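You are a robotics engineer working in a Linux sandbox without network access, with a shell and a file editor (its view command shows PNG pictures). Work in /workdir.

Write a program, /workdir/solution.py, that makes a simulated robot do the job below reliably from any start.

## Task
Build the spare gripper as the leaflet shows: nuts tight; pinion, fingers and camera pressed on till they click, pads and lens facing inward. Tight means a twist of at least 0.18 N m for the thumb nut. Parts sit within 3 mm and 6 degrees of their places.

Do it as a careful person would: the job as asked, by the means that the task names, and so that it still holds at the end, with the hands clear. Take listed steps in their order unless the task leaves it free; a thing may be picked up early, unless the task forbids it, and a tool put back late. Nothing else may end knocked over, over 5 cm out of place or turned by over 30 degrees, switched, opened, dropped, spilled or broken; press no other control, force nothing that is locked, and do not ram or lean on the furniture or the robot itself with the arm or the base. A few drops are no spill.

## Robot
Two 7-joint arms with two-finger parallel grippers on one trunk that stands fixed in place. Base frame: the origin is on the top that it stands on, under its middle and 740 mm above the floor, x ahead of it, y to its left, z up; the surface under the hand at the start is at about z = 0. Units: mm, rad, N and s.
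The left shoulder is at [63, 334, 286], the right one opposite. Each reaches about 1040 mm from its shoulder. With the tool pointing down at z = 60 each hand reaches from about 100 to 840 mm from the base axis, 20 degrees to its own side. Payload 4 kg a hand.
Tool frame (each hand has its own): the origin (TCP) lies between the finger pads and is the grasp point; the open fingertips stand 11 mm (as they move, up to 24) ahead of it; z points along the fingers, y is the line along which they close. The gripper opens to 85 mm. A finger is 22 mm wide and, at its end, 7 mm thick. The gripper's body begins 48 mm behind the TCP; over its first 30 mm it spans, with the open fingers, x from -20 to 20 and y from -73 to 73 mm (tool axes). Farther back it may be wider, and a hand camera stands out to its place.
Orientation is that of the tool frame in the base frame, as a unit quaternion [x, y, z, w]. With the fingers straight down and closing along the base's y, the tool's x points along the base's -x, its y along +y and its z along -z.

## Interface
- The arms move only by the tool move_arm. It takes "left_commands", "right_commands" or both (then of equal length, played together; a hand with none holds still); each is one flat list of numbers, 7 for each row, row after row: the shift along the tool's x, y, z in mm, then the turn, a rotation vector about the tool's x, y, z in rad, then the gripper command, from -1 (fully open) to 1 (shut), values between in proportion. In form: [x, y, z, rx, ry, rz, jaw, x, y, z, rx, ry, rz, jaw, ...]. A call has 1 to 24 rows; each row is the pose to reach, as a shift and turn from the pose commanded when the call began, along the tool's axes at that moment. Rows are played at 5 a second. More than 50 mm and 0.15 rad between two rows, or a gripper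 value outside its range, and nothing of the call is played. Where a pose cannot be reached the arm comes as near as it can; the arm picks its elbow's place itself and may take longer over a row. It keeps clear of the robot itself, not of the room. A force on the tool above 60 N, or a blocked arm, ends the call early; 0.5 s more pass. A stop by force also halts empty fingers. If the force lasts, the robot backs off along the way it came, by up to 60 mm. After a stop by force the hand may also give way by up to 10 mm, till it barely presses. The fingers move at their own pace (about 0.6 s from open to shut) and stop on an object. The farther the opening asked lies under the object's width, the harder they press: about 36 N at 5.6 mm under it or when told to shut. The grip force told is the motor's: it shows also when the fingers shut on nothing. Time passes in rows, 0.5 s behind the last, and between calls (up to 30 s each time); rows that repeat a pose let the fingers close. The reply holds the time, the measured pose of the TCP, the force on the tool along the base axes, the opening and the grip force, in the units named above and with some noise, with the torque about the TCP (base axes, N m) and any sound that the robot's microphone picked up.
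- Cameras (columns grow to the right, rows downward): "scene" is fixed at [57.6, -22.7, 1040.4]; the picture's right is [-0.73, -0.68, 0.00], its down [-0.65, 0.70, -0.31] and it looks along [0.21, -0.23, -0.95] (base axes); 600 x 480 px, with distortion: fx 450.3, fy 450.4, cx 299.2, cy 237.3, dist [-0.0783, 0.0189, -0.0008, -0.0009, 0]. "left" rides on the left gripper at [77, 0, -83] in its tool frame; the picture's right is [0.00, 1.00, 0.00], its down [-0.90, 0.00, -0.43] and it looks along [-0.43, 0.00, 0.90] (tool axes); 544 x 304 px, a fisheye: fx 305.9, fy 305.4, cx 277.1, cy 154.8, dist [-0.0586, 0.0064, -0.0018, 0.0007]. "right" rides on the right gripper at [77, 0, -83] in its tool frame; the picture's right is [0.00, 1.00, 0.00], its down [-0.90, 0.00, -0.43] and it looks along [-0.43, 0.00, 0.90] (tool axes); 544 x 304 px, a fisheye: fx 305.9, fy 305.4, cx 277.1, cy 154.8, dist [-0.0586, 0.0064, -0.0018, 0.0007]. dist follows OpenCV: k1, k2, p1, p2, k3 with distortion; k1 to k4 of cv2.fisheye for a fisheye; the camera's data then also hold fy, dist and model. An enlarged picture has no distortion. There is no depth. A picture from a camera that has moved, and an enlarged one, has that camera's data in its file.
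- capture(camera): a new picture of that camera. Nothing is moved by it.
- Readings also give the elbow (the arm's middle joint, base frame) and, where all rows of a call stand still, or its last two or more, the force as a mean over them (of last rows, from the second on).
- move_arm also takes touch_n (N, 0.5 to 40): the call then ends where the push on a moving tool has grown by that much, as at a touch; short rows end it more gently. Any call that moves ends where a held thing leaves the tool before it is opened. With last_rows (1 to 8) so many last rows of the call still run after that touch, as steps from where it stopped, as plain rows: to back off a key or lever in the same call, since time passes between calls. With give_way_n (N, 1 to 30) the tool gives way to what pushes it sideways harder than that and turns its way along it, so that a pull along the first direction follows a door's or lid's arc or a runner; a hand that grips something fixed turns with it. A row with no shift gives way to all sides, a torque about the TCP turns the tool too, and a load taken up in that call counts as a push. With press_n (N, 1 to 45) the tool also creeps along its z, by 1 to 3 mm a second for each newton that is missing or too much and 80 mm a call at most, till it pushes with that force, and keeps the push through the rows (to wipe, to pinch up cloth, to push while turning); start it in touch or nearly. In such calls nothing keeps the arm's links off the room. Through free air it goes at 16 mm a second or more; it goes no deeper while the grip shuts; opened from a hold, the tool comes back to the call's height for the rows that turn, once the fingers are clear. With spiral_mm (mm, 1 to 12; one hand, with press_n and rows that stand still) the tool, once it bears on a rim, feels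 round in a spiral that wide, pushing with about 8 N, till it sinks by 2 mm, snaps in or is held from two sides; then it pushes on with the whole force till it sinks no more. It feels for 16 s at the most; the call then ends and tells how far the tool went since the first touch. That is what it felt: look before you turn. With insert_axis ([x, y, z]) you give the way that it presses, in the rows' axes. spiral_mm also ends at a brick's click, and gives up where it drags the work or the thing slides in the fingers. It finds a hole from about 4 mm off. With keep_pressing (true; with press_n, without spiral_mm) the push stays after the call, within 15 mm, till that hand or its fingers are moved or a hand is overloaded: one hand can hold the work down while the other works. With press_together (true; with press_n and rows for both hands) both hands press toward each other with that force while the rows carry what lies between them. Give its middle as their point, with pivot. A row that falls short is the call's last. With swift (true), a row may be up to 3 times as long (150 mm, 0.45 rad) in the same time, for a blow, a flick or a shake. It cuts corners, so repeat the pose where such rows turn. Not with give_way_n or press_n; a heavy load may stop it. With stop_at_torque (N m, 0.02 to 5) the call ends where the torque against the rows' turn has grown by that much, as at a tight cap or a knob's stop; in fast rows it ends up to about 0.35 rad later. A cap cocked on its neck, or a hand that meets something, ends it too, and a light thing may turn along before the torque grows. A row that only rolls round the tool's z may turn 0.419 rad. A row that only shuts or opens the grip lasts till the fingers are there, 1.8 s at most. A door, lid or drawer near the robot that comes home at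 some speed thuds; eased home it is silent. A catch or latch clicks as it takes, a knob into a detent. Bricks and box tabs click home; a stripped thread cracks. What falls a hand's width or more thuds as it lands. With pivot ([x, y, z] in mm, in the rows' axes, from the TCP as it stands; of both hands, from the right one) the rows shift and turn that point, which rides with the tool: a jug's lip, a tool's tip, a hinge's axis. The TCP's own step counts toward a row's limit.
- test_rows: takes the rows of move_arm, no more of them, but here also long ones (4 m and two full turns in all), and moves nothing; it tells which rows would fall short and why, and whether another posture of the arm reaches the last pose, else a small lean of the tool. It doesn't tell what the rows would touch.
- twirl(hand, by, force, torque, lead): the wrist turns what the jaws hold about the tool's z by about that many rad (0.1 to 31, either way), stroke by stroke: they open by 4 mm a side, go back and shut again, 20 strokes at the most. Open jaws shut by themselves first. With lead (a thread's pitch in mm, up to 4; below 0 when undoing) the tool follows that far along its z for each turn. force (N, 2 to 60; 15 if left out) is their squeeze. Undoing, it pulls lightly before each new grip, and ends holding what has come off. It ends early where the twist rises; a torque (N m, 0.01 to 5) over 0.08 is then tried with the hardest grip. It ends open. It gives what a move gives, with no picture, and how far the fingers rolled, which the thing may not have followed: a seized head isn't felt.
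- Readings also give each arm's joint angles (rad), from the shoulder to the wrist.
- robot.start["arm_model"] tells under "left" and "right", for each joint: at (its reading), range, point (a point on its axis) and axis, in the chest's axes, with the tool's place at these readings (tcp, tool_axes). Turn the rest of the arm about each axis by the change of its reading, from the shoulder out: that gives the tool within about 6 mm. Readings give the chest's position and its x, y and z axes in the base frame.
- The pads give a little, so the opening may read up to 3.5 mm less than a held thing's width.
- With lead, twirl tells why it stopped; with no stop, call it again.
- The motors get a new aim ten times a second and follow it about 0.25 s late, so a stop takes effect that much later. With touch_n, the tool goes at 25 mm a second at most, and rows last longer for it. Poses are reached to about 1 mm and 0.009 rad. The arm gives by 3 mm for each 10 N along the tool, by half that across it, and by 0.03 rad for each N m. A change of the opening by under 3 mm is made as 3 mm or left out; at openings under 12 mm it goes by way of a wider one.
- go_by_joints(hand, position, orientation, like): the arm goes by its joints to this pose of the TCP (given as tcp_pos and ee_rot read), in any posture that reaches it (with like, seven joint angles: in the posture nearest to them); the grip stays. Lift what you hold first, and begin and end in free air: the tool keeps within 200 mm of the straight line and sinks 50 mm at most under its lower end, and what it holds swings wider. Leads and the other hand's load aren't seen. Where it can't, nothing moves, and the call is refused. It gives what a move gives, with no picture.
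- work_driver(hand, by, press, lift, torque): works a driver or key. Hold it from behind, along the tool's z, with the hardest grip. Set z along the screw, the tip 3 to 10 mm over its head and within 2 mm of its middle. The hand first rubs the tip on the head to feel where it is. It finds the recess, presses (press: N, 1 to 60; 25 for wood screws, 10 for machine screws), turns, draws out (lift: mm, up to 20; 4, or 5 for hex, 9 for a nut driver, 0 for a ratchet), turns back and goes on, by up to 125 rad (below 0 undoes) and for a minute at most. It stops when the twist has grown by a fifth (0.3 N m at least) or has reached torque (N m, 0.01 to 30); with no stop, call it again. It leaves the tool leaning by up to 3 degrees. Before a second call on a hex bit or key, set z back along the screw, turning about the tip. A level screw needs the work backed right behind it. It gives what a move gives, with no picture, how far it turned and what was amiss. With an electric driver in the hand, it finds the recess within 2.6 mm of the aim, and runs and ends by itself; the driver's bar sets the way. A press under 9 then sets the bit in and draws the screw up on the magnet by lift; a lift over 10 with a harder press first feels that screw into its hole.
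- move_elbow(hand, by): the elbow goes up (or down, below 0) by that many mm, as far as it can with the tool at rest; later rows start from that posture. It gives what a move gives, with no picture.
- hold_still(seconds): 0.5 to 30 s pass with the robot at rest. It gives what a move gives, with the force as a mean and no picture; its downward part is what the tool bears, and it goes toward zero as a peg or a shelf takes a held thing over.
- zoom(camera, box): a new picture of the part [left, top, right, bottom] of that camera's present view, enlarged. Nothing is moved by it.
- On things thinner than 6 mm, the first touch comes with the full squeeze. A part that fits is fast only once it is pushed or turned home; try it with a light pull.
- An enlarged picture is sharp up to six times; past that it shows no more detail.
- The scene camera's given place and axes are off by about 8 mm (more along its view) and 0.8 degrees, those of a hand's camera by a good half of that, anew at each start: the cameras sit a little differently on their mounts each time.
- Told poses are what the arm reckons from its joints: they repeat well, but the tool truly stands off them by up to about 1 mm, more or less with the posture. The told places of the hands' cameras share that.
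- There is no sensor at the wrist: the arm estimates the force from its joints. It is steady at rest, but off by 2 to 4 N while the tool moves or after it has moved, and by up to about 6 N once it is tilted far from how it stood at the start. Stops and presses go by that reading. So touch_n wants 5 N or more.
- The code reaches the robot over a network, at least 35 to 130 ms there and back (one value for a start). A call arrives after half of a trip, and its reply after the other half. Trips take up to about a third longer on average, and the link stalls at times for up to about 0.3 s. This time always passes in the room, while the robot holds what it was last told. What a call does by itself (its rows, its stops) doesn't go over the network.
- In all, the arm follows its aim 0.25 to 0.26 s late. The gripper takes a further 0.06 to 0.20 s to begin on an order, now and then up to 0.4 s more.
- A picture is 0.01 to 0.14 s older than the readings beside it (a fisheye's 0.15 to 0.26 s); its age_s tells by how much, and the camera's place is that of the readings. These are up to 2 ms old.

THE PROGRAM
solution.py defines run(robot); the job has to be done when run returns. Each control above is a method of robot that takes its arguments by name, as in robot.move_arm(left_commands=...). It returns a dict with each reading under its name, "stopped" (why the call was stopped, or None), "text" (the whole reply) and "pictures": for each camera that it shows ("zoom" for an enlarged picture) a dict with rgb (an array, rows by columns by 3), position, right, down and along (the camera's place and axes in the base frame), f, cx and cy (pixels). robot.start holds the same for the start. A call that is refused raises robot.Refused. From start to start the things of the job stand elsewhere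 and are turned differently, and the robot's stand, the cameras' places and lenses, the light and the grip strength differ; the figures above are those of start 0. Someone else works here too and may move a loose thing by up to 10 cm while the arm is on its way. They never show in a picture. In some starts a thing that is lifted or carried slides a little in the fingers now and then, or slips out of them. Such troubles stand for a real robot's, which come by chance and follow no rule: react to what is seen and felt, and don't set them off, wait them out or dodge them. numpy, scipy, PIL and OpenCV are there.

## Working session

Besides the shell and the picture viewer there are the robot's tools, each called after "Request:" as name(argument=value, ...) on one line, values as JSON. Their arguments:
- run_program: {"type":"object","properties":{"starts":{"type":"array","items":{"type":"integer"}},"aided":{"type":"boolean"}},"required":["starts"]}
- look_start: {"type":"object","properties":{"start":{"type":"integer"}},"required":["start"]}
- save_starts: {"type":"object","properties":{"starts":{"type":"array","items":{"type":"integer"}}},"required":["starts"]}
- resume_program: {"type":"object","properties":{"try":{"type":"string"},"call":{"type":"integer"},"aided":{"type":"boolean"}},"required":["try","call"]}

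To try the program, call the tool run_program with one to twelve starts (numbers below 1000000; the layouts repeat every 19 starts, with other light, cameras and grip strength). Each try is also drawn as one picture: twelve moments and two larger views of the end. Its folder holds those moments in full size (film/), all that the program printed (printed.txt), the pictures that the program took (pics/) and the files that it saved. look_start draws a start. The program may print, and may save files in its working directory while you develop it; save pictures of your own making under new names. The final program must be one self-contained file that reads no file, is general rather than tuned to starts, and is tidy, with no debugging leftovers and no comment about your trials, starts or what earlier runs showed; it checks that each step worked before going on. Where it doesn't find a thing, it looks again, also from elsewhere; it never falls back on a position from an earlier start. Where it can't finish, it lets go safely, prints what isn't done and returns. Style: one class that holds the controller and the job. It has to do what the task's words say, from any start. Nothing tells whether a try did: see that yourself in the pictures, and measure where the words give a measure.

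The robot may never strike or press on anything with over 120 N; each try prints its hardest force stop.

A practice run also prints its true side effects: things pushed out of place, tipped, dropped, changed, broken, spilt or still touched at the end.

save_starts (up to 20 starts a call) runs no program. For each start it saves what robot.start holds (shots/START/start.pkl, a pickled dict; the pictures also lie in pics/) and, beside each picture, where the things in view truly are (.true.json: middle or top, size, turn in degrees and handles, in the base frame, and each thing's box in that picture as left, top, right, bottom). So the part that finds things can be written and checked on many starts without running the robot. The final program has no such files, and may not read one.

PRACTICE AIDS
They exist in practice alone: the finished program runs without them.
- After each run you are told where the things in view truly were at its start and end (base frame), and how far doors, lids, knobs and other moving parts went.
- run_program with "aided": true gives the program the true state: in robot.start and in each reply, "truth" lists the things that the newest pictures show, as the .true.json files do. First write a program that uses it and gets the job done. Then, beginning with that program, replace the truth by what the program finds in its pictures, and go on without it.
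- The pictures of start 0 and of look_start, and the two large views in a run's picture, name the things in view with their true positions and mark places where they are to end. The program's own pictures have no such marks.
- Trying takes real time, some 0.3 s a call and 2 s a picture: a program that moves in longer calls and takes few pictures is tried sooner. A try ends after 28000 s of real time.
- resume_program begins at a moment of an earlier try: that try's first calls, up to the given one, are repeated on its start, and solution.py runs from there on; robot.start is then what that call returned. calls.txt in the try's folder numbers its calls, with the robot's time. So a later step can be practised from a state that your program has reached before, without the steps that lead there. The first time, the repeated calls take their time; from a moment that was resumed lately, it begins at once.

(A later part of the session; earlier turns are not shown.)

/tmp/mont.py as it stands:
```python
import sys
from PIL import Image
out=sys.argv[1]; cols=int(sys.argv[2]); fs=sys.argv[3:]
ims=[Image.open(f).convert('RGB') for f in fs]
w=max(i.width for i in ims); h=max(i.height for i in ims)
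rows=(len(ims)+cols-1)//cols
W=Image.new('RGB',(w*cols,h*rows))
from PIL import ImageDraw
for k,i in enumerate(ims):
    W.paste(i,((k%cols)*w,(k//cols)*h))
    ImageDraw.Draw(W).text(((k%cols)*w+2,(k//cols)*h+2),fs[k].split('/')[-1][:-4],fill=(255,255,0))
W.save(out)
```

```bash
cd /workdir && cat src/f_work.py dev/devrun.py dev/x1.py dev/lg.sh
```

```text
    # ------------------------------------------------------------ measuring

    def settle(self):
        self.call("hold_still", seconds=0.5)

    def refine(self, thing, T, views, slack, schedule):
        """A thing's pose as pictures show it, and the share of its edges that they bear out."""
        blinds = self.blinds(thing)
        if self.load:
            blinds.append((self.load.part.form, self.tool() @ inverse(self.load.grip)))
        return fit_pose(thing.kind.look if hasattr(thing, "kind") else thing.form, T, views, slack, schedule, blinds)

    def inspect(self, points, distance, without):
        """Pictures of some points from two sides."""
        views = []
        for _ in range(2):
            self.go_look(points, distance, views, without)
            self.settle()
            views.append(self.shoot(points, 25))
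        return views

    def sight_housing(self):
        """Takes the housing, with all that is fitted to it, to be where the hand's camera sees it from here."""
        T, share = self.refine(self.housing, self.site, [self.shoot()], [1, 1, 0.7, 0.1, 0.1, 0.3], (3, 2, 1, 0.7, 0.5))
        change = (T if share > 0.5 and gap(T, self.site)[0] < 4 else self.site) @ inverse(self.housing.T)
        for thing in [self.housing, *self.placed.values()]:
            thing.T = change @ thing.T

    def measure_load(self):
        """Measures how the part lies between the jaws."""
        part, grip = self.load.part, self.load.grip
        view = self.shoot(apply(self.tool() @ inverse(grip), part.form.corners), 20)
        centre = shift(z=tip(view.width) - 8)
        spin = np.abs(grip[2, :3]) if len(part.kind.alike) > 4 else np.zeros(3)
        stiffness = 1 / np.r_[2.5, 0.2, 2.5, np.radians(np.maximum([0.5, 5, 0.5], 8 * spin))] ** 2

        def place(numbers, _):
            return view.tool @ centre @ twist(numbers) @ inverse(centre) @ inverse(grip), view.T

        def fit(x, z, pitch):
            start = [x, 0, z, 0, np.radians(pitch), 0]
            return fit_edges(part.kind.look, [view], place, start, stiffness, (3, 2, 1, 0.5, 0.3, 0.2))

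        numbers, share, _ = fit(0, 0, 0)
        if share < 0.72:
            slid = [fit(*start) for start in itertools.product((-4, 0, 4), (0, 4, 8), (-12, 0, 12))]
            numbers, share, _ = max(slid + [(numbers, share + 0.03, None)], key=lambda result: result[1])
        if share < 0.45:
            raise RuntimeError(f"the {part.kind.name} lies askew in the jaws")
        self.load.grip = inverse(place(numbers, view)[0]) @ view.tool
        return view, numbers, share

    def seat_of(self, step):
        return (self.placed[step.on] if step.on else self.housing).T @ step.seat

    def sight_base(self, step):
        """Measures the fitted part that a step builds on, if the camera sees enough of it."""
        base = self.placed[step.on]
        top = base.form.corners[base.form.corners[:, 2] > base.form.high[2] - 12]
        tilt = 1.5 if base.kind is BRACKET else 0.02
        T, share = self.refine(base, base.T, [self.shoot(apply(base.T, top), 25)], [1, 1, 0.02, tilt, tilt, 0.5],
                               (2, 1, 0.5, 0.3))
        if share > 0.55:
            base.T = T

    # ------------------------------------------------------------ taking and putting

    def take(self, part, plan):
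        """Grips a part and lifts it."""
        self.hover(plan.take)
        self.set_jaws(plan.grip.width + TAKE_SPREAD)
        view = self.shoot(apply(part.T, part.form.corners), 20)
        T, share = self.refine(part, part.T, [view], [1, 1, 0.15, 0.3, 0.3, 1], (3, 1.5, 0.8, 0.5, 0.3))
        if share < 0.5:
            self.failed.pop()
            raise RuntimeError(f"the {part.kind.name} is not where it was")
        part.T = T @ plan.take.same
        goal = part.T @ plan.grip.T
        if not (self.glide(shift(*min(part.form.high[2] + 8, 35) * upward(goal)) @ goal)
                and self.glide(goal, 5, touch_n=10)):
            raise RuntimeError(f"the hand met something on its way down to the {part.kind.name}")
        off = twist_of(inverse(goal) @ self.tool())[:3]
        self.set_jaws(0)
        if not -4 < self.width() - plan.grip.width < 2:
            raise RuntimeError(f"the jaws did not close on the {part.kind.name} as planned")
        self.load = Record(part=part, grip=plan.grip.T @ shift(off[0], 0, off[2]), width=self.width())
        if not self.glide(plan.take.hover, 12) or not self.holding():
            raise RuntimeError(f"the {part.kind.name} did not come up with the hand")
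        self.failed.pop()

    def holding(self):
        return self.load is not None and abs(self.width() - self.load.width) < 2.5

    def let_go(self):
        self.load.part.T = self.tool() @ inverse(self.load.grip)
        width, self.load = self.width(), None
        self.set_jaws(width + 1 + SPREAD)

    def line_up(self, target):
        """The tool's pose that sets the part in the jaws on a target, and the way down to it."""
        part = self.load.part
        held = self.tool() @ inverse(self.load.grip)
        target = nearest_alike(part.kind, target, held)
        if len(part.kind.alike) > 4:
            target = target @ turn(Z, heading(inverse(target) @ held))
        way = self.access(self.hand, shift(z=1) @ target @ self.load.grip, self.load.width, SPREAD, self.things(),
                          self.load)
        if not way:
            raise RuntimeError(f"the {part.kind.name} has slid too far in the jaws")
        return target @ self.load.grip

    def height_over(self, goal):
        return self.tool()[2, 3] - goal[2, 3]

    def press(self, force, seconds, **options):
        """Pushes straight down."""
        self.play([self.aim[self.hand]] * round(5 * seconds), press_n=force,
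                  insert_axis=(-self.aim[self.hand][2, :3]).tolist(), **options)

    def lower(self, goal, entry):
        """Lowers the tool with care to a little under a pose, or till it touches."""
        if not self.glide(shift(z=entry + 4) @ goal, 15):
            raise RuntimeError("the hand met something on its way down")
        self.glide(shift(z=-2.5) @ goal, 4, touch_n=6)

    def set_down(self, way, target):
        """Stands the part in the jaws on the bench and leaves it there."""
        self.hover(way)
        self.settle()
        self.measure_load()
        goal = self.line_up(target)
        self.lower(goal, 4)
        if self.height_over(goal) > 4 or not self.holding():
            raise RuntimeError("the spot for setting down is not free")
        self.let_go()
        self.glide(way.hover)
        self.failed.pop()

    def insert(self, step, way):
        """Guides the part in the jaws into its seat, feeling for the opening if need be, and lets go."""
        self.hover(way)
        allowed = 3.0 if step.button or step.thread else 2.0
        for _ in range(3):
            self.settle()
            self.measure_load()
            self.sight_housing()
            if step.on:
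                self.sight_base(step)
            goal = shift(z=step.thread) @ self.line_up(self.seat_of(step))
            self.lower(goal, step.entry)
            for options in ({}, {"spiral_mm": 2.5}):
                if self.height_over(goal) > allowed and self.holding():
                    self.press(8, 1.6, **options)
            if not self.holding():
                raise RuntimeError(f"the {step.kind.name} slipped out of the jaws")
            if self.height_over(goal) <= allowed:
                self.let_go()
                self.glide(shift(z=-step.thread) @ way.hover if step.thread else way.hover)
                self.failed.pop()
                return
            self.glide(shift(z=step.entry + 4) @ goal, 10)
            self.glide(way.hover)
        raise RuntimeError(f"the {step.kind.name} does not go in")

    def push(self, part, button, forces):
        """Presses on a part with the shut fingertips, harder each time, till it clicks."""
        top, things, found = apply(part.T, button), self.things(), []
        for pitch in (0, 10, 20, 30, 40):
            for hand, yaw, side in itertools.product(HANDS, range(0, 360, 30), (1, -1) if pitch else (0,)):
                T = shift(*top + 2 * Z) @ turn(Z, yaw) @ OVER @ turn(Y, side * pitch) @ shift(8 * side, 0, -tip(0))
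                way = self.access(hand, T, 0, 0, things)
                if way:
                    found.append((pitch / 10 + (way.costs + self.effort(hand, way.q)).min(), way))
            if found and min(cost for cost, _ in found) < pitch / 10 + 2.5:
                break
        if not found:
            raise RuntimeError(f"no way to press on the {part.kind.name}")
        way = min(found, key=lambda pair: pair[0])[1]
        self.hover(way)
        self.set_jaws(0)
        self.lower(shift(z=-4) @ way.T, 4)
        for force in forces:
            self.press(force, 1.2)
            if self.clicked:
                break
        self.glide(way.hover)
        self.set_jaws(OPEN)
        self.failed.pop()

    # ------------------------------------------------------------ nuts

    def plan_strokes(self, nut, seat):
        """The way down to a nut from which the hand can turn it farthest, and that turn to either side."""
        things, best = self.things(nut), Record(cost=np.inf)
        for pitch, side, hand in itertools.product((0, 12, 18, 24, 30, 36), (1, -1), HANDS):
            if pitch / 12 > best.cost or side < 0 == pitch:
                continue
            depth = 6.5 - 7 * np.sin(np.radians(pitch))
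            grip = shift(z=9) @ OVER @ turn(Y, side * pitch) @ shift(z=depth - tip(25))
            poses = [seat @ turn(Z, yaw) @ grip for yaw in range(0, 360, 15)]
            rings = [postures(self.arms[hand], T) for T in poses]
            rings = [q[self.room(hand, q, things, whole=False) > 15]
                     if len(q) and self.hand_room(T, 25 + SPREAD, things) > 0.5 else q[:0] for q, T in zip(rings, poses)]
            for k, T in enumerate(poses):
                way = len(rings[k]) and self.access(hand, T, 25, SPREAD, things)
                if way:
                    start = way.q[way.costs.argmin()]
                    way.q, way.costs = way.q[[way.costs.argmin()]], np.array([way.cost])
                    sweep = 15 * min(chain(start, [rings[(k + s * n) % 24] for n in range(7)]) - 1 for s in (1, -1))
                    cost = pitch / 12 + 150 / max(sweep, 1e-3) + way.cost / 2 + 0.7 * (hand != self.hand)
                    if sweep >= 15 and cost < best.cost:
                        best = Record(cost=cost, way=way, sweep=min(sweep, 85))
        if best.cost == np.inf:
            raise RuntimeError("no room to turn the nut")
        return best.way, best.sweep

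    def tighten(self, nut, step):
        """Runs a nut down its stud stroke by stroke, till it stands against the hardest grip twice running."""
        way, sweep = self.plan_strokes(nut, self.seat_of(step))
        before = self.housing.T
        self.hover(way)
        self.set_jaws(25 + SPREAD)
        self.sight_housing()
        middle = shift(z=0.8) @ self.housing.T @ inverse(before) @ way.T
        axis = shift(*self.seat_of(step)[:3, 3])
        stride = 22 if lean(middle) < 1 else 8

        def arc(first, last):
            angles = np.linspace(first, last, 2 + int(abs(last - first) / stride))[1:]
            return [axis @ shift(z=a / 200) @ turn(Z, a) @ inverse(axis) @ middle for a in angles]

        if not (self.glide(shift(z=24) @ middle) and self.glide(middle, 5, touch_n=10)):
            raise RuntimeError("the hand met something on its way down to the nut")
        while not (self.reachable(arc(0, sweep)) and self.reachable(arc(0, -sweep))):
            sweep -= 15
            if sweep < 15:
                raise RuntimeError("the arm cannot turn the nut")
        at, turned, stood = 0.0, 0.0, 0
        while stood < 2:
            if turned > 360 * (step.thread + 3):
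                raise RuntimeError("the nut turns without getting tight")
            self.play(arc(at, sweep))
            self.set_jaws(0)
            if abs(self.width() - 25.5) > 2.5:
                raise RuntimeError("the nut is not between the jaws")
            at, widths = sweep, []
            for end in (20 - sweep, 10 - sweep, -sweep):
                stopped = not self.play(arc(at, end), stop_at_torque=TIGHT_TORQUE) and self.now["stopped"]
                at = heading(self.tool() @ inverse(middle))
                widths.append(self.width())
                if stopped:
                    break
            stood = stood + 1 if stopped or np.ptp(widths) > 0.55 else 0
            turned += sweep - at
            self.set_jaws(25 + SPREAD)
        self.play(arc(at, 0))
        self.glide(way.hover)
        self.failed.pop()

    # ------------------------------------------------------------ the job

    def check(self, part, step):
        """Measures a part against its seat from where the hand hovers: how far it is off (mm), and its tilt."""
        self.set_jaws(OPEN)
        self.sight_housing()
        seat = nearest_alike(part.kind, self.seat_of(step), part.T)
        if len(part.kind.alike) > 4:
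            seat = seat @ turn(Z, heading(inverse(seat) @ part.T))
        view = self.shoot(apply(seat, part.form.corners), 25)
        spins = (0, 1 / 3, 2 / 3) if len(part.kind.alike) > 4 else (0,)
        fits = [self.refine(part, shift(z=height) @ seat @ turn(Z, spin * part.kind.period), [view],
                            [0.3, 0.3, 3, 0.5, 0.5, 3], (2, 1, 0.5, 0.3))
                for height, spin in itertools.product((0, 3, 6), spins)]
        T, share = max(fits, key=lambda fit: fit[1])
        if share < 0.5:
            raise RuntimeError(f"the {step.name} is not in its place")
        part.T = nearest_alike(part.kind, T, self.seat_of(step))
        return apply(inverse(self.seat_of(step)), apply(part.T, part.form.middle)) - part.form.middle

    def fit_part(self, step):
        """Takes a part of the step's kind to its seat."""
        while True:
            part = self.locate(step)
            plan = self.plan(part, shift(z=step.thread) @ self.seat_of(step))
            self.take(part, plan)
            if gap(plan.target, self.seat_of(step))[0] < 15:
                break
            part.regrips += 1
            self.set_down(plan.put, plan.target)
            if part.regrips > 5:
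                raise RuntimeError(f"the {step.kind.name} cannot be gripped the right way")
        self.clicked = False
        self.insert(step, plan.put)
        return part

    def make_fast(self, part, step):
        """Clicks or screws a part home, and checks where it sits."""
        if step.thread:
            self.tighten(part, step)
        elif step.button and not self.clicked:
            self.push(part, step.button, (22, 32, 44))
        off = self.check(part, step)
        if off[2] > 1.5 and not step.thread:
            self.push(part, step.button or part.kind.top, (22, 44) if step.button else (12,))
            off = self.check(part, step)
        if np.linalg.norm(off[:2]) > 2.5 or abs(off[2]) > 1.8:
            raise RuntimeError(f"the {step.name} sits {np.linalg.norm(off):.1f} mm off")
        return off

    def back_off(self):
        """After a mishap: lifts the hand clear, and sets down what it still holds."""
        self.settle()
        self.aim[self.hand] = self.tool()
        if self.load and not self.holding():
            self.load.part.T, self.load = shift(*self.tool()[:2, 3], 0), None
        if not self.load:
            self.set_jaws(max(self.width() + SPREAD, 25))
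        for _ in range(6):
            if self.room(self.hand, self.joints()[None], self.things(), self.load)[0] > MARGIN:
                break
            self.glide(shift(*25 * upward(self.tool())) @ self.aim[self.hand], 10)
        if self.load:
            part, grip = self.load.part, Record(T=self.load.grip, width=self.load.width)
            held = self.tool() @ inverse(grip.T)
            rest = max(rests(part.kind.name), key=lambda T: nearest_alike(part.kind, T, held)[2, :3] @ held[2, :3])
            targets = [shift(*spot) @ turn(Z, yaw) @ rest for spot in self.free_spots(part) for yaw in range(0, 360, 45)]
            found = [(way, T) for T in targets for way in self.ways(self.hand, part, grip, T, SPREAD, TAKE_WEIGHT)]
            if not found:
                raise RuntimeError(f"no place to set the {part.kind.name} down")
            self.set_down(*min(found, key=lambda pair: pair[0].total + self.effort(self.hand, pair[0].q).min()))

    def do(self, step):
        """Carries out a step of the leaflet; tells whether that worked."""
        self.failed = []
        for _ in range(ATTEMPTS):
            try:
                if self.troubled:
                    self.back_off()
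                self.troubled = True
                part = self.fit_part(step)
                self.make_fast(part, step)
                self.placed[step.name], self.troubled = part, False
                return True
            except RuntimeError as trouble:
                self.report(f"{step.name}: {trouble}")
        return False

    def report(self, text):
        print(text)

import time, pickle, os, traceback
np.set_printoptions(precision=2, suppress=True, linewidth=220)
_log = open('log.txt', 'w')
def log(*a):
    _log.write(' '.join(('%.2f' % x) if isinstance(x, float) else str(x) for x in a) + '\n'); _log.flush()
NAMES = {'servo motor':'motor','brass pinion':'pinion','toothed rack':'rack','slotted cover':'cover','thumb nut':'nut','gripper finger':'finger','camera bracket':'bracket','wrist camera':'camera'}
def tw(T): 
    s = twist_of(T); return np.r_[s[:3], np.degrees(s[3:])]
def draw(view, items, name, blinds=()):
    pickle.dump(({k: v for k, v in vars(view).items() if k not in ('image', 'blinds')}, items[0][1]), open(name + '.view', 'wb'))
    im = (255 * (view.rgb / 255.) ** .7).astype('uint8')
    for form, T in items:
        m = outline(form, T, view, blinds, spacing=4)
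        if not len(m.points): continue
        f = find_edges(view, m, T, 4); miss, tr = match(f, np.zeros(len(m.points)), 2.0)
        for p, t in zip(f.pixels, tr):
            q = np.round(p).astype(int); im[q[1], q[0]:q[0] + 2] = (0, 255, 0) if t > .35 else (255, 0, 0)
    cv2.imwrite(name + '.jpg', im[..., ::-1])
SKIP = ('time:', 'left_', 'right_', 'chest ', 'left joints allow', 'right joints allow')
class Dev(GripperBuilder):
    n = 0; pic = 0
    def call(self, control, **a):
        self.n += 1
        try: r = super().call(control, **a)
        except RuntimeError as e: log('  #%d' % self.n, e); raise
        h = a.get('hand', self.hand)
        extra = ' | '.join(l for l in r['text'].split('\n') if l.strip() and not l.startswith(SKIP))
        opts = {k: v for k, v in a.items() if not k.endswith('commands') and k not in ('hand', 'position', 'orientation', 'like', 'camera', 'box', 'insert_axis', 'pivot')}
        if control not in ('zoom', 'capture'):
            Tl = self.tool(h); P = (inverse(self.housing.T) @ Tl if self.housing else Tl)[:3, 3]
            log('  #%d' % self.n, self.now['time'], control[:5], h[0], opts or '', P, 'lean %.0f' % lean(Tl), 'F', self.now[h + '_force'], 'M', self.now[h + '_wrist_torque'], 'w', self.now[h + '_width'], 'g', self.now[h + '_gripper_force'], np.round(self.joints(h), 2) if control in ('go_by_joints',) or VERBOSE else '', extra.replace('the force on the tool changed by as much as was asked; the commanded pose now lies on the row\'s line, as far along as the tool got', 'TOUCH')[:400])
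        return r
    def refine(self, thing, T0, views, slack, schedule):
        T, share = super().refine(thing, T0, views, slack, schedule)
        nm = thing.kind.name if hasattr(thing, 'kind') else 'housing'; self.pic += 1
        log('fit', self.pic, nm, 'share', share, 'change', tw(inverse(T0) @ T))
        for i, v in enumerate(views): draw(v, [(thing.kind.look if hasattr(thing, 'kind') else thing.form, T)], 'f%03d_%d_%s' % (self.pic, i, nm), self.blinds(thing) + ([(self.load.part.form, self.tool() @ inverse(self.load.grip))] if self.load else []))
        return T, share
    def report(self, text): log('TROUBLE', text); print(text)
    def swing(self, hand, goal, T=None):
        try: super().swing(hand, goal, T)
        except RuntimeError: log('SWING', hand, self.joints(hand).tolist(), goal.round(3).tolist(), self.joints(OTHER[hand]).tolist()); raise
    def plan(self, part, target):
        t = time.process_time(); p = super().plan(part, target)
        log('plan', p.cost, p.take.hand, 'leans', lean(p.take.T), lean(p.put.T), 'w', p.grip.width, 'to', (inverse(self.housing.T) @ p.target)[:3, 3], 'cpu', time.process_time() - t); return p
    def plan_strokes(self, *a):
        t = time.process_time(); r = super().plan_strokes(*a); log('strokes', r[0].hand, lean(r[0].T), r[1], 'cpu', time.process_time() - t); return r
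    def check(self, part, step):
        off = super().check(part, step); log('CHECK', step.name, off, 'clicked', self.clicked); return off
    def lower(self, goal, entry):
        self.goal = goal; super().lower(goal, entry); self.left()
    def press(self, *a, **k): super().press(*a, **k); self.left()
    def left(b): log('left', (inverse(b.housing.T) @ b.tool())[:3, 3] - (inverse(b.housing.T) @ b.goal)[:3, 3])
    def measure_load(self):
        r = super().measure_load(); view, step, share = r; self.pic += 1
        log('load', self.pic, 'share', share, step[:3], np.degrees(step[3:]))
        draw(view, [(self.load.part.kind.look, view.tool @ inverse(self.load.grip))], 'f%03d_load_%s' % (self.pic, self.load.part.kind.name))
        return r
    def set_world(self, H):
        self.housing = Record(form=HOUSING, T=H)
        self.fixed = [self.housing] + [Record(form=f, T=H) for f in BENCH]
    def truth_survey(self, TR):
        b = [t for t in TR if t['name'] == 'camera bracket'][0]
        self.set_world(shift(b['centre'][0], b['centre'][1], 0) @ turn(Z, b['yaw']) @ shift(-240, -20.5, 0))
        for t in TR:
            T = shift(*t['centre']) @ turn(Z, t['yaw'])
            if t['name'] == 'gripper leaflet': self.fixed.append(Record(form=LEAFLET, T=T @ shift(z=-133)))
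            if t['name'] in NAMES:
                k = KINDS[NAMES[t['name']]]
                ts = [np.eye(4)] if t['tilt'] < 3 else [turn(X, t['tilt']), turn(X, -t['tilt'])] if k is FINGER else [turn([np.cos(a), np.sin(a), 0], t['tilt']) for a in np.radians(np.arange(0, 360, 45))]
                G = [T @ x @ shift(*-k.form.middle) for x in ts]
                self.parts.append(Record(kind=k, form=k.form, T=G[0], regrips=0))
                if k is COVER: self.fixed.append(Record(form=shape([(box(-70, 70, -28, 28, -12, -0.5), 'rail')]), T=G[0]))
    def guesses(self, t, k):
        T = shift(*t['centre']) @ turn(Z, t['yaw'])
        ts = [np.eye(4)] if t['tilt'] < 3 else [turn([np.cos(a), np.sin(a), 0], t['tilt']) for a in np.radians(np.arange(0, 360, 45))]
        return [T @ x @ shift(*-k.form.middle) for x in ts]
    def locate(self, step):
        loose = [p for p in self.parts if p.kind is step.kind and not any(p is q for q in self.placed.values())]
        part = loose[0]
        for k in range(2):
            views = self.inspect(apply(part.T, part.form.corners), 190 + part.form.radius, (part,))
            ts = [t for t in self.now['truth'] if NAMES.get(t['name']) == part.kind.name]
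            ts = [t for t in ts if all(np.linalg.norm(np.array(t['centre']) - apply(p.T, p.form.middle)) > 6 for p in self.parts if p is not part and p.kind is part.kind)]
            if not ts: continue
            t = min(ts, key=lambda t: np.linalg.norm(np.array(t['centre']) - apply(part.T, part.form.middle)))
            far = np.linalg.norm(np.array(t['centre']) - apply(part.T, part.form.middle))
            G = self.guesses(t, part.kind); log('truth', t['centre'], t['yaw'], t['tilt'], 'moved', far); part.T = G[0]
            if far < 15: break
        fits = [fit_pose(part.kind.look, T, views, [3, 3, 2, 6, 6, 6], (4, 3, 2, 1, .6), self.blinds(part)) for T in G]
        part.T, share = self.refine(part, max(fits, key=lambda f: f[1])[0], views, [2, 2, 2, 5, 5, 5], (1, .6, .4))
        return part
    def begin(b):
        import json
        s = int(os.getcwd().split('start')[-1]); TR = {}
        for c in ('scene', 'left', 'right'):
            for t in json.load(open(f'/workdir/shots/{s % 19}/pics/000_{c}.true.json'))['things']: TR[(t['name'], tuple(t['centre']))] = t
        b.truth_survey(list(TR.values())); log([p.kind.name for p in b.parts])
        for h in HANDS: log('calib', b.calibrate(h), tw(inverse(CAMERA_PLACE) @ b.mount[h]))
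        b.choose_rests()
        views = b.inspect(apply(b.housing.T, HOUSING.corners), 300, (b.housing,))
        b.site = b.housing.T = b.refine(b.housing, b.housing.T, views, [3, 3, 2, .1, .1, 1], (4, 2, 1, .6))[0]
    def save(self, name):
        d = {k: v for k, v in vars(self).items() if k not in ('robot', 'now')}
        d['now'] = {k: v for k, v in self.now.items() if k not in ('pictures', 'truth')}
        pickle.dump(d, open(name + '.pkl', 'wb')); log('SAVED', name, 'call', self.n)
def restore(robot, path):
    b = Dev.__new__(Dev); vars(b).update(pickle.load(open(path, 'rb'))); b.robot = robot
    for p in b.parts: p.kind = KINDS[p.kind.name]
    return b
VERBOSE = False

def run(robot):
    t0 = time.time()
    try: main(robot)
    except Exception: log(traceback.format_exc())
    log('real', time.time() - t0, time.process_time())
def main(robot):
    b = Dev(robot); b.begin()
    for step in STEPS:
        log('=====', step.name)
        if not b.do(step): break
        b.save(step.name.replace(' ', '_'))
#!/bin/bash
d=${D:-$(ls -d /workdir/runs/*/ | tail -1)}; grep -v "${V:-hold_\|test_\|go_by}" $d/log.txt | { [ -n "$M" ] && cat || sed 's/ M \[[^]]*\]//'; } | cut -c1-${W:-260} | tail -n ${1:-60}
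```

```bash
cd /workdir && cat src/c_vision.py src/d_arm.py dev/tools.py dev/mont.py dev/build.py
```

```text
# ---------------------------------------------------------------- pictures and edge fitting

def make_view(picture, mount=np.eye(4)):
    """A picture with its camera; mount corrects the camera's told place."""
    axes = Rotation.from_matrix(np.c_[picture["right"], picture["down"], picture["along"]]).as_matrix()
    told = pose(picture["position"], axes)
    image = cv2.GaussianBlur(np.log(picture["rgb"].astype(np.float32) + 12), (0, 0), 0.7)
    return Record(rgb=picture["rgb"], image=image, told=told, T=told @ mount, model=picture.get("model"),
                  f=np.array([picture["f"], picture.get("fy", picture["f"])]),
                  centre=np.array([picture["cx"], picture["cy"]]), dist=picture.get("dist"),
                  size=np.array(picture["rgb"].shape[1::-1]), blinds=[])


def project(view, points):
    """Pixels of base-frame points; far outside the picture for points behind the camera."""
    local = apply(inverse(view.T), points)
    xy = local[..., :2] / np.maximum(local[..., 2:], 1e-3)
    r = np.maximum(np.linalg.norm(xy, axis=-1, keepdims=True), 1e-9)
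    if view.model == "fisheye":
        a, k = np.arctan(r), view.dist
        xy = xy / r * a * (1 + k[0] * a ** 2 + k[1] * a ** 4 + k[2] * a ** 6 + k[3] * a ** 8)
    elif view.model == "radial":
        xy = xy * (1 + view.dist[0] * np.minimum(r, 1.2) ** 2 + view.dist[1] * np.minimum(r, 1.2) ** 4)
    return np.clip(np.where(local[..., 2:] > 1, xy * view.f + view.centre, -1e4), -1e4, 1e4)


def within(view, pixels, margin=0.0):
    return ((pixels >= margin) & (pixels <= view.size - 1 - margin)).all(-1)


def sample(image, pixels):
    pixels = pixels.astype(np.float32)
    return cv2.remap(image, pixels[..., 0], pixels[..., 1], cv2.INTER_LINEAR, borderMode=cv2.BORDER_REPLICATE)


def hidden(view, points, blinds):
    """Which points lie behind one of the (shape, pose) pairs."""
    behind = np.zeros(len(points), bool)
    for form, T in blinds:
        back = inverse(T)
        eye = apply(back, view.T[:3, 3])
        rays = apply(back, points) - eye
        to_middle = form.middle - eye
        near = np.flatnonzero(np.linalg.norm(np.cross(unit(rays), to_middle), axis=1) < form.radius)
        if len(near):
            behind[near] |= cast(form, eye, rays[near])[0] < 1 - 0.5 / np.linalg.norm(rays[near], axis=1)
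    return behind


def outline(form, T, view, blinds=(), spacing=7.0):
    """Points on those edges of a shape that the view should show, about `spacing` pixels apart."""
    eye = apply(inverse(T), view.T[:3, 3])
    a, b = form.corners[form.edges[:, 0]], form.corners[form.edges[:, 1]]
    scale = view.f[0] / np.linalg.norm(form.middle - eye)
    length = np.linalg.norm(np.cross(b - a, unit((a + b) / 2 - eye)), axis=1) * scale
    counts = np.where(length > 3.5, np.maximum(np.round(length / spacing), 1), 0).astype(int)
    edge = np.repeat(np.arange(len(a)), counts)
    part = (np.arange(len(edge)) - np.repeat(np.cumsum(counts) - counts, counts) + 0.5) / counts[edge]
    points = a[edge] + part[:, None] * (b - a)[edge]
    keep = within(view, project(view, apply(T, points)), 4)
    edge, part, points = edge[keep], part[keep], points[keep]
    along = unit((b - a)[edge])
    rays = points - eye
    aside = unit(np.cross(rays, along)) * max(0.12, 0.5 / scale)
    (t0, f0), (t1, f1) = cast(form, eye, rays - aside), cast(form, eye, rays + aside)
    far = np.linalg.norm(rays, axis=1)
    d0, d1 = (np.minimum(t0, 9) - 1) * far, (np.minimum(t1, 9) - 1) * far
    slack = 0.5 + 4 * np.linalg.norm(aside, axis=1)
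    bend = (form.planes[f0, :3] * form.planes[f1, :3]).sum(1)
    rim = np.isinf(t0) != np.isinf(t1)
    step = (np.abs(d0 - d1) > 2 * slack) & (np.abs(form.planes[f0] - form.planes[f1]).max(1) > 0.05)
    painted = form.paints[f0] != form.paints[f1]
    keep = (np.abs(np.minimum(d0, d1)) < slack) & (rim | step | painted | (bend < 0.8))
    keep[keep] = ~hidden(view, apply(T, points[keep]), list(view.blinds) + list(blinds))
    return Record(points=points[keep], along=along[keep], rim=rim[keep], edge=edge[keep], part=part[keep],
                  outward=np.where(np.isinf(t1), 1.0, -1.0)[keep, None] * unit(aside[keep]))


def find_edges(view, marks, T, reach):
    """Looks across each mark for the picture's edges, up to `reach` pixels to either side."""
    pixels = project(view, apply(T, marks.points))
    tangent = unit(project(view, apply(T, marks.points + 0.2 * marks.along)) - pixels)
    normal = tangent[:, ::-1] * [1, -1]
    offsets = np.arange(-reach - 2, reach + 3, dtype=float)
    line = pixels[:, None] + offsets[:, None] * normal[:, None]
    profile = sum(sample(view.image, line + k * tangent[:, None]) for k in (-2.4, -1.2, 0, 1.2, 2.4)) / 5
    slope = np.linalg.norm(profile[:, 2:] - profile[:, :-2], axis=2) / 2
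    before, here, after = slope[:, :-2], slope[:, 1:-1], slope[:, 2:]
    place = offsets[2:-2] + 0.5 * (before - after) / np.minimum(before - 2 * here + after, -1e-9)
    ground = np.percentile(slope, 25, axis=1)[:, None]
    strength = np.where((here >= before) & (here > after), np.clip((here - 1.5 * ground - 0.008) / 0.05, 0, 1), 0)
    strength = np.where(here > 0.3 * ndimage.maximum_filter1d(here, 9, axis=1), strength, 0)
    return Record(pixels=pixels, normal=normal, place=np.where(strength > 0, place, 0), strength=strength)


def match(found, moved, spread):
    """For marks that have moved by so many pixels: the offset of the likeliest edge, and the trust in it."""
    miss = found.place - moved[:, None]
    fit = found.strength / (1 + (miss / spread) ** 2) ** 2
    best = fit.argmax(1)[:, None]
    return np.take_along_axis(miss, best, 1)[:, 0], np.take_along_axis(fit, best, 1)[:, 0]


def fit_edges(form, views, place, start, stiffness, schedule, blinds=()):
    """Adjusts numbers till a shape's edges lie on those of the pictures.

    place(numbers, view) gives the shape's pose and the camera's; stiffness holds the numbers near zero;
    schedule lists the search widths in mm. Returns the numbers, the share of the edges that were met,
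    and how firmly the pictures fix the numbers.
    """
    numbers = np.array(start, float)
    share, firmness = 0.0, np.zeros((len(numbers), len(numbers)))

    def pixels(values, view, marks):
        T, view.T = place(values, view)
        return project(view, apply(T, marks.points))

    for width in schedule:
        sights = []
        for view in views:
            T, view.T = place(numbers, view)
            scale = view.f[0] / np.linalg.norm(apply(T, form.middle) - view.T[:3, 3])
            marks = outline(form, T, view, blinds, max(7.0, form.radius * scale / 30))
            if len(marks.points) > 5:
                reach = int(np.clip(width * scale * 1.5, 4, 60))
                found = find_edges(view, marks, T, reach)
                slopes = np.stack([((pixels(numbers + d, view, marks) - found.pixels) * found.normal).sum(1) / 1e-4
                                   for d in 1e-4 * np.eye(len(numbers))], 1)
                sights.append((found, slopes, max(width * scale, 1.6)))
        if not sights:
            break
        change = np.zeros(len(numbers))
        for narrowing in (1.0, 1.0, 0.8, 0.6, 0.5):
            firmness, pull, met = np.zeros_like(firmness), -stiffness * (numbers + change), []
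            for found, slopes, spread in sights:
                moved = slopes @ change
                miss, trust = match(found, moved, spread * narrowing)
                weight = trust / (spread * narrowing) ** 2 / 4
                firmness += (slopes.T * weight) @ slopes
                pull += slopes.T @ (weight * miss)
                met.append(np.sqrt(match(found, moved, max(spread, 2.0))[1]))
            change += np.linalg.solve(firmness + np.diag(stiffness + 1e-9), pull)
        numbers += change
        share = float(np.concatenate(met).mean())
    for view in views:
        view.T = place(numbers, view)[1]
    return numbers, share, firmness


def fit_pose(form, T, views, slack, schedule, blinds=()):
    """Fits a shape's pose; slack gives how far it may be off (mm and degrees, in base axes about its middle)."""
    middle = shift(*apply(T, form.middle))
    local = inverse(middle) @ T
    stiffness = 1 / (np.asarray(slack, float) * np.r_[1, 1, 1, [np.pi / 180] * 3]) ** 2
    step, share, _ = fit_edges(form, views, lambda s, view: (middle @ twist(s) @ local, view.T), np.zeros(6),
                               stiffness, schedule, blinds)
    return middle @ twist(step) @ local, share


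# ---------------------------------------------------------------- arm kinematics

# Balls that cover an arm: (link, height over the shoulder with the arm straight up, radius), then the hand's.
ARM_BALLS = [(2, h, 50) for h in (150, 220, 290, 355)] + [(3, 421, 62)] + [(4, h, 48) for h in (490, 555, 620, 680)]
ARM_BALLS += [(5, 735, 54), (6, 790, 48)]
HAND_BALLS = [(0, 0, -215, 47), (0, 0, -165, 44), (0, 0, -120, 42), (0, 0, -75, 42), (-44, 0, -99, 28),
              (80, 0, -98, 28), (0, 0, 6, 21)]
HAND_BALLS += [(x, s * y, z, r) for s in (1, -1) for x, y, z, r in
               ((58, 25, -151, 33), (0, 46, -72, 30), (0, 50, -38, 26), (0, 46, -4, 19), (0, 22, 6, 21))]
SWIVELS = np.radians([0, -12, 12, -25, 25, -40, 40, -58, 58])
JOINT_MARGIN = np.array([0.12, 0.1, 0.12, 0.035, 0.12, 0.07, 0.14])


def make_arm(model, chest):
    """An arm's joints as they lie when it stands straight up."""
    points, axes, T = [], [], chest
    for point, axis, reading in zip(model["point"], model["axis"], model["at"]):
        points.append(apply(T, point))
        axes.append(unit(T[:3, :3] @ axis))
        T = T @ shift(*point) @ turn(axis, -np.degrees(reading)) @ shift(*-np.array(point))
    points, axes = np.array(points), np.array(axes)
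    tool = T @ pose(model["tcp"], Rotation.from_matrix(np.array(model["tool_axes"]).T).as_matrix())
    spins = np.array([np.cross(np.eye(3), axis) for axis in axes])
    heights = points[:, 2]
    balls = [(link, [*points[link, :2], heights[1] + height], r) for link, height, r in ARM_BALLS]
    balls += [(6, apply(tool, ball[:3]), ball[3]) for ball in HAND_BALLS]
    return Record(points=points, spins=spins, signs=np.sign(axes.sum(1)), limits=np.array(model["range"]),
                  tool=shift(*-points[6]) @ tool, shoulder=np.r_[points[0, :2], heights[1]],
                  upper=heights[3] - heights[1], fore=heights[5] - heights[3], hand=tool[2, 3] - heights[5],
                  links=np.array([b[0] for b in balls]), radii=np.array([b[2] for b in balls], float),
                  balls=np.array([b[1] - points[b[0]] for b in balls]))


def link_poses(arm, q):
    """The poses of the seven links for rows of joint angles."""
    sin, cos = np.sin(q)[..., None, None], np.cos(q)[..., None, None]
    T = np.tile(np.eye(4), (len(q), 7, 1, 1))
    T[..., :3, :3] += sin * arm.spins + (1 - cos) * (arm.spins @ arm.spins)
    T[..., :3, 3] = np.diff(arm.points, axis=0, prepend=np.zeros((1, 3)))
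    for i in range(1, 7):
        T[:, i] = T[:, i - 1] @ T[:, i]
    return T


def tool_poses(arm, q):
    return link_poses(arm, q)[:, 6] @ arm.tool


def ball_centres(arm, q):
    T = link_poses(arm, q)[:, arm.links]
    return (T[..., :3, :3] @ arm.balls[..., None])[..., 0] + T[..., :3, 3]


def three_angles(R, sign):
    """Turns about z, y and z that make up the rotations; sign is that of the middle one."""
    return np.c_[np.arctan2(sign * R[:, 1, 2], sign * R[:, 0, 2]), sign * np.arccos(np.clip(R[:, 2, 2], -1, 1)),
                 np.arctan2(sign * R[:, 2, 1], -sign * R[:, 2, 0])]


def postures(arm, T):
    """Rows of joint angles that reach a tool pose: each place of the elbow, each way of shoulder and wrist."""
    swivel, shoulder, wrist = np.array(list(itertools.product(SWIVELS, (1, -1), (1, -1)))).T
    reach = np.tile(T[:3, 3] - arm.hand * T[:3, 2] - arm.shoulder, (len(swivel), 1))
    if not 200 < np.linalg.norm(reach[0]) < arm.upper + arm.fore:
        return np.zeros((0, 7))
    for _ in range(3):
        far, along = np.linalg.norm(reach, axis=1, keepdims=True), unit(reach)
        up = unit(Z - along[:, 2:] * along)
        out = np.cos(swivel)[:, None] * up + np.sin(swivel)[:, None] * np.cross(along, up)
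        cos = np.clip((arm.upper ** 2 + far ** 2 - arm.fore ** 2) / (2 * arm.upper * far), -1, 0.9999)
        upper = cos * along + np.sqrt(1 - cos ** 2) * out
        fore, hinge = unit(reach - arm.upper * upper), np.cross(out, along)
        frames = [np.stack([np.cross(hinge, link), hinge, link], 2) for link in (upper, fore)]
        left_over = frames[1].transpose(0, 2, 1) @ T[:3, :3] @ arm.tool[:3, :3].T
        q = arm.signs * np.c_[three_angles(frames[0], shoulder), np.arccos(np.clip((upper * fore).sum(1), -1, 1)),
                              three_angles(left_over, wrist)]
        miss = T[:3, 3] - tool_poses(arm, q)[:, :3, 3]
        reach = reach + miss
    return q[(leeway(arm, q) > 0).all(1) & (np.linalg.norm(miss, axis=1) < 4) & (q[:, 3] > 0.3)]


def leeway(arm, q):
    """How far each joint may still turn."""
    return np.minimum(q - arm.limits[:, 0], arm.limits[:, 1] - q) - JOINT_MARGIN


def strain(arm, q):
    """How awkward postures are: near a joint's end, with the elbow aside, or with the wrist straight or turned over."""
    links = link_poses(arm, q)
    near_end = np.maximum(1 - leeway(arm, q) / (4 * JOINT_MARGIN), 0) ** 2
    return (1.5 * near_end.sum(1) + 2 * np.abs(links[:, 3, 2, 1]) + 0.25 * np.abs(q[:, [2, 4]]).sum(1)
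            + 4 * np.maximum(0.5 - np.abs(q[:, 5]), 0) + 3 * np.maximum(0.7 - q[:, 3], 0))


def chain(start, rings):
    """Through how many of the sets of postures an arm can go on from a posture in small steps."""
    for count, q in enumerate(rings):
        change = np.abs(q - start).max(1)
        if not len(q) or change.min() > 0.75:
            return count
        start = q[change.argmin()]
    return len(rings)
import json,glob,sys,os,re
from PIL import Image
def load_src(*names):
    g={}
    for n in names: exec(compile(open('/workdir/src/'+n+'.py').read(),n,'exec'),g)
    return {k:v for k,v in g.items() if not k.startswith('__')}
globals().update(load_src('a_geom','b_models','c_vision','d_arm','e_job'))
np.set_printoptions(precision=2,suppress=True,linewidth=200)
def load_pic(f):
    d=json.load(open(f[:-4]+'.json')); d['rgb']=np.array(Image.open(f).convert('RGB')); return d
def load_view(f,mount=np.eye(4)):
    v=make_view(load_pic(f),mount); v.name=f; return v
def overlay(view,items,gam=0.7,sc=1,spacing=4):
    im=(255*(view.rgb/255.)**gam).astype('uint8')
    if sc!=1: im=cv2.resize(im,None,fx=sc,fy=sc,interpolation=cv2.INTER_CUBIC)
    for form,T in items:
        m=outline(form,T,view,spacing=spacing)
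        if not len(m.points): continue
        f=find_edges(view,m,T,4); miss,tr=match(f,np.zeros(len(m.points)),2.0)
        for p,t in zip(f.pixels,tr):
            q=np.round((p+.5)*sc-.5).astype(int); im[q[1],q[0]]=(0,255,0) if t>.35 else (255,0,0)
            im[q[1],q[0]+1]=im[q[1],q[0]]
    return im
def save_mont(ims,cols,out='/tmp/a.png',rot=True):
    h=max(i.shape[0] for i in ims); w=max(i.shape[1] for i in ims)
    W=np.zeros((h*((len(ims)+cols-1)//cols),w*cols,3),'uint8')
    for k,i in enumerate(ims):
        if rot: i=i[::-1,::-1]
        W[(k//cols)*h:(k//cols)*h+i.shape[0],(k%cols)*w:(k%cols)*w+i.shape[1]]=i
    Image.fromarray(W).save(out)
def fit_dims(build,dims,free,groups,schedule,verbose=True,dsig=1.5,jit=0.4):
    """groups: list of Record(T, views, mount(6), slack(6), mslack) ; per-view jitter of the camera position"""
    dims=dict(dims); d0=dict(dims)
    for g in groups:
        for v in g.views:
            if not hasattr(v,'jit'): v.jit=np.zeros(3)
    for width in schedule:
        form=shape(build(Record(**dims)))
        dc=[]
        for k in free:
            c=np.concatenate([c for c,_ in build(Record(**{**dims,k:dims[k]+1e-3}))]); dc.append((c-form.corners)/1e-3)
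        n=len(free)+sum(12+3*len(g.views) for g in groups); S=[]; o=len(free)
        stiff=np.zeros(n); cur=np.zeros(n); stiff[:o]=1/dsig**2; cur[:o]=[dims[k]-d0[k] for k in free]
        for g in groups:
            stiff[o:o+6]=1/(np.array(g.slack)*np.r_[1,1,1,[np.pi/180]*3])**2
            stiff[o+6:o+12]=1/(np.array([g.ms*4]*3+[g.ms*0.008]*3))**2; cur[o+6:o+12]=g.mount-getattr(g,'mount0',0)
            for j,v in enumerate(g.views):
                v.T=shift(*v.jit)@v.told@twist(g.mount); jo=o+12+3*j
                stiff[jo:jo+3]=1/jit**2; cur[jo:jo+3]=v.jit
                sc=v.f[0]/np.linalg.norm(apply(g.T,form.middle)-v.T[:3,3])
                m=outline(form,g.T,v,spacing=5)
                if len(m.points)<5: continue
                f=find_edges(v,m,g.T,int(np.clip(width*sc*1.5,4,60)))
                J=np.zeros((len(m.points),n),np.float32); e=form.edges[m.edge]
                pr=lambda T,P:((project(v,apply(T,P))-f.pixels)*f.normal).sum(1)
                for i in range(len(free)):
                    J[:,i]=pr(g.T,m.points+1e-3*(dc[i][e[:,0]]*(1-m.part[:,None])+dc[i][e[:,1]]*m.part[:,None]))/1e-3
                mid=shift(*g.T[:3,3])
                for i,d in enumerate(1e-4*np.eye(6)):
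                    J[:,o+i]=pr(mid@twist(d)@inverse(mid)@g.T,m.points)/1e-4
                    if i<3: J[:,jo+i]=-J[:,o+i]
                for i,d in enumerate(1e-4*np.eye(6)):
                    v.T=shift(*v.jit)@v.told@twist(g.mount+d); J[:,o+6+i]=pr(g.T,m.points)/1e-4
                v.T=shift(*v.jit)@v.told@twist(g.mount)
                S.append((f,J,max(width*sc,1.6)))
            o+=12+3*len(g.views)
        ch=np.zeros(n)
        for nar in (1,1,.8,.6,.5):
            Hh=np.diag(stiff); b=-stiff*(cur+ch); met=[]
            for f,J,sp in S:
                miss,tr=match(f,J@ch,sp*nar); w=tr/(sp*nar)**2/4; c=np.flatnonzero(np.abs(J).max(0)>0); Jc=J[:,c]
                Hh[np.ix_(c,c)]+=(Jc.T*w)@Jc; b[c]+=Jc.T@(w*miss); met.append(np.sqrt(match(f,J@ch,max(sp,2))[1]))
            ch+=np.linalg.solve(Hh,b)
        for i,k in enumerate(free): dims[k]+=ch[i]
        o=len(free)
        for g in groups:
            mid=shift(*g.T[:3,3]); g.T=mid@twist(ch[o:o+6])@inverse(mid)@g.T; g.mount=g.mount+ch[o+6:o+12]
            for j,v in enumerate(g.views):
                v.jit=v.jit+ch[o+12+3*j:o+15+3*j]; v.T=shift(*v.jit)@v.told@twist(g.mount)
            o+=12+3*len(g.views)
    if verbose:
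        sd=np.sqrt(np.diag(np.linalg.inv(Hh)))
        print('share %.2f'%np.concatenate(met).mean(),' '.join('%s=%.2f%s'%(k,dims[k],'?' if sd[i]>.25 else '') for i,k in enumerate(free)))
        for g in groups: print('  T',g.T[:3,3],np.degrees(Rotation.from_matrix(g.T[:3,:3]).as_euler('xyz')),'mount',g.mount[:3],np.degrees(g.mount[3:]),'jit',np.std([v.jit for v in g.views],0))
    return dims
def ortho(view,T,xr,yr,res,step=20,gam=0.5):
    xs=np.arange(xr[0],xr[1],res); ys=np.arange(yr[0],yr[1],res)
    P=np.stack(np.meshgrid(xs,ys),-1); P=apply(T,np.concatenate([P,np.zeros_like(P[...,:1])],-1))
    px=project(view,P); im=sample((255*(view.rgb/255.)**gam).astype('uint8'),px); im[~within(view,px)]=0; g=im.copy()
    for x in range(int(np.ceil(xr[0]/step))*step,xr[1],step):
        u=int((x-xr[0])/res); g[:,u]=(255,255,0); cv2.putText(im,str(x),(u+1,10),0,.3,(255,0,0))
    for y in range(int(np.ceil(yr[0]/step))*step,yr[1],step):
        u=int((y-yr[0])/res); g[u]=(255,255,0); cv2.putText(im,str(y),(1,u-1),0,.3,(255,0,0))
    return (im*.75+g*.25).astype('uint8')
import pickle
def truth(s):
    d={}
    for c in ['scene','left','right']:
        for t in json.load(open(f'/workdir/shots/{s%19}/pics/000_{c}.true.json'))['things']: d[(t['name'],tuple(t['centre']))]=t
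    return list(d.values())
def true_H(s):
    b=[t for t in truth(s) if t['name']=='camera bracket'][0]
    return shift(b['centre'][0],b['centre'][1],0)@turn(Z,b['yaw'])@shift(-240,-20.5,0)
def start_of(s): return pickle.load(open(f'/workdir/shots/{s}/start.pkl','rb'))
import sys, numpy as np
from PIL import Image, ImageDraw
a=sys.argv[1:]; rot=0; gam=1; sc=1
while a[0].startswith('-'):
    if a[0]=='-r': rot=180; a=a[1:]
    elif a[0]=='-g': gam=float(a[1]); a=a[2:]
    elif a[0]=='-s': sc=float(a[1]); a=a[2:]
out=a[0]; cols=int(a[1]); fs=a[2:]
ims=[Image.open(f).convert('RGB').rotate(rot) for f in fs]
if gam!=1: ims=[Image.fromarray((255*(np.asarray(i)/255.)**gam).astype('uint8')) for i in ims]
if sc!=1: ims=[i.resize((int(i.width*sc),int(i.height*sc)),Image.LANCZOS) for i in ims]
w=max(i.width for i in ims); h=max(i.height for i in ims)
rows=(len(ims)+cols-1)//cols
W=Image.new('RGB',(w*cols,h*rows))
for k,i in enumerate(ims):
    W.paste(i,((k%cols)*w,(k//cols)*h))
    ImageDraw.Draw(W).text(((k%cols)*w+2,(k//cols)*h+2),fs[k].split('/')[-1][:-4],fill=(255,255,0))
W.save(out)
import sys,glob
s=''.join(open(f).read().rstrip('\n')+('\n\n' if 'e_job' in f or '/f_' in f or '/g_' in f else '\n\n\n') for f in sorted(glob.glob('/workdir/src/*.py')))
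for f in sys.argv[1:]: s+='\n'+open('/workdir/dev/'+f).read()
open('/workdir/solution.py','w').write(s.rstrip('\n')+'\n'); compile(s,'solution.py','exec')
```

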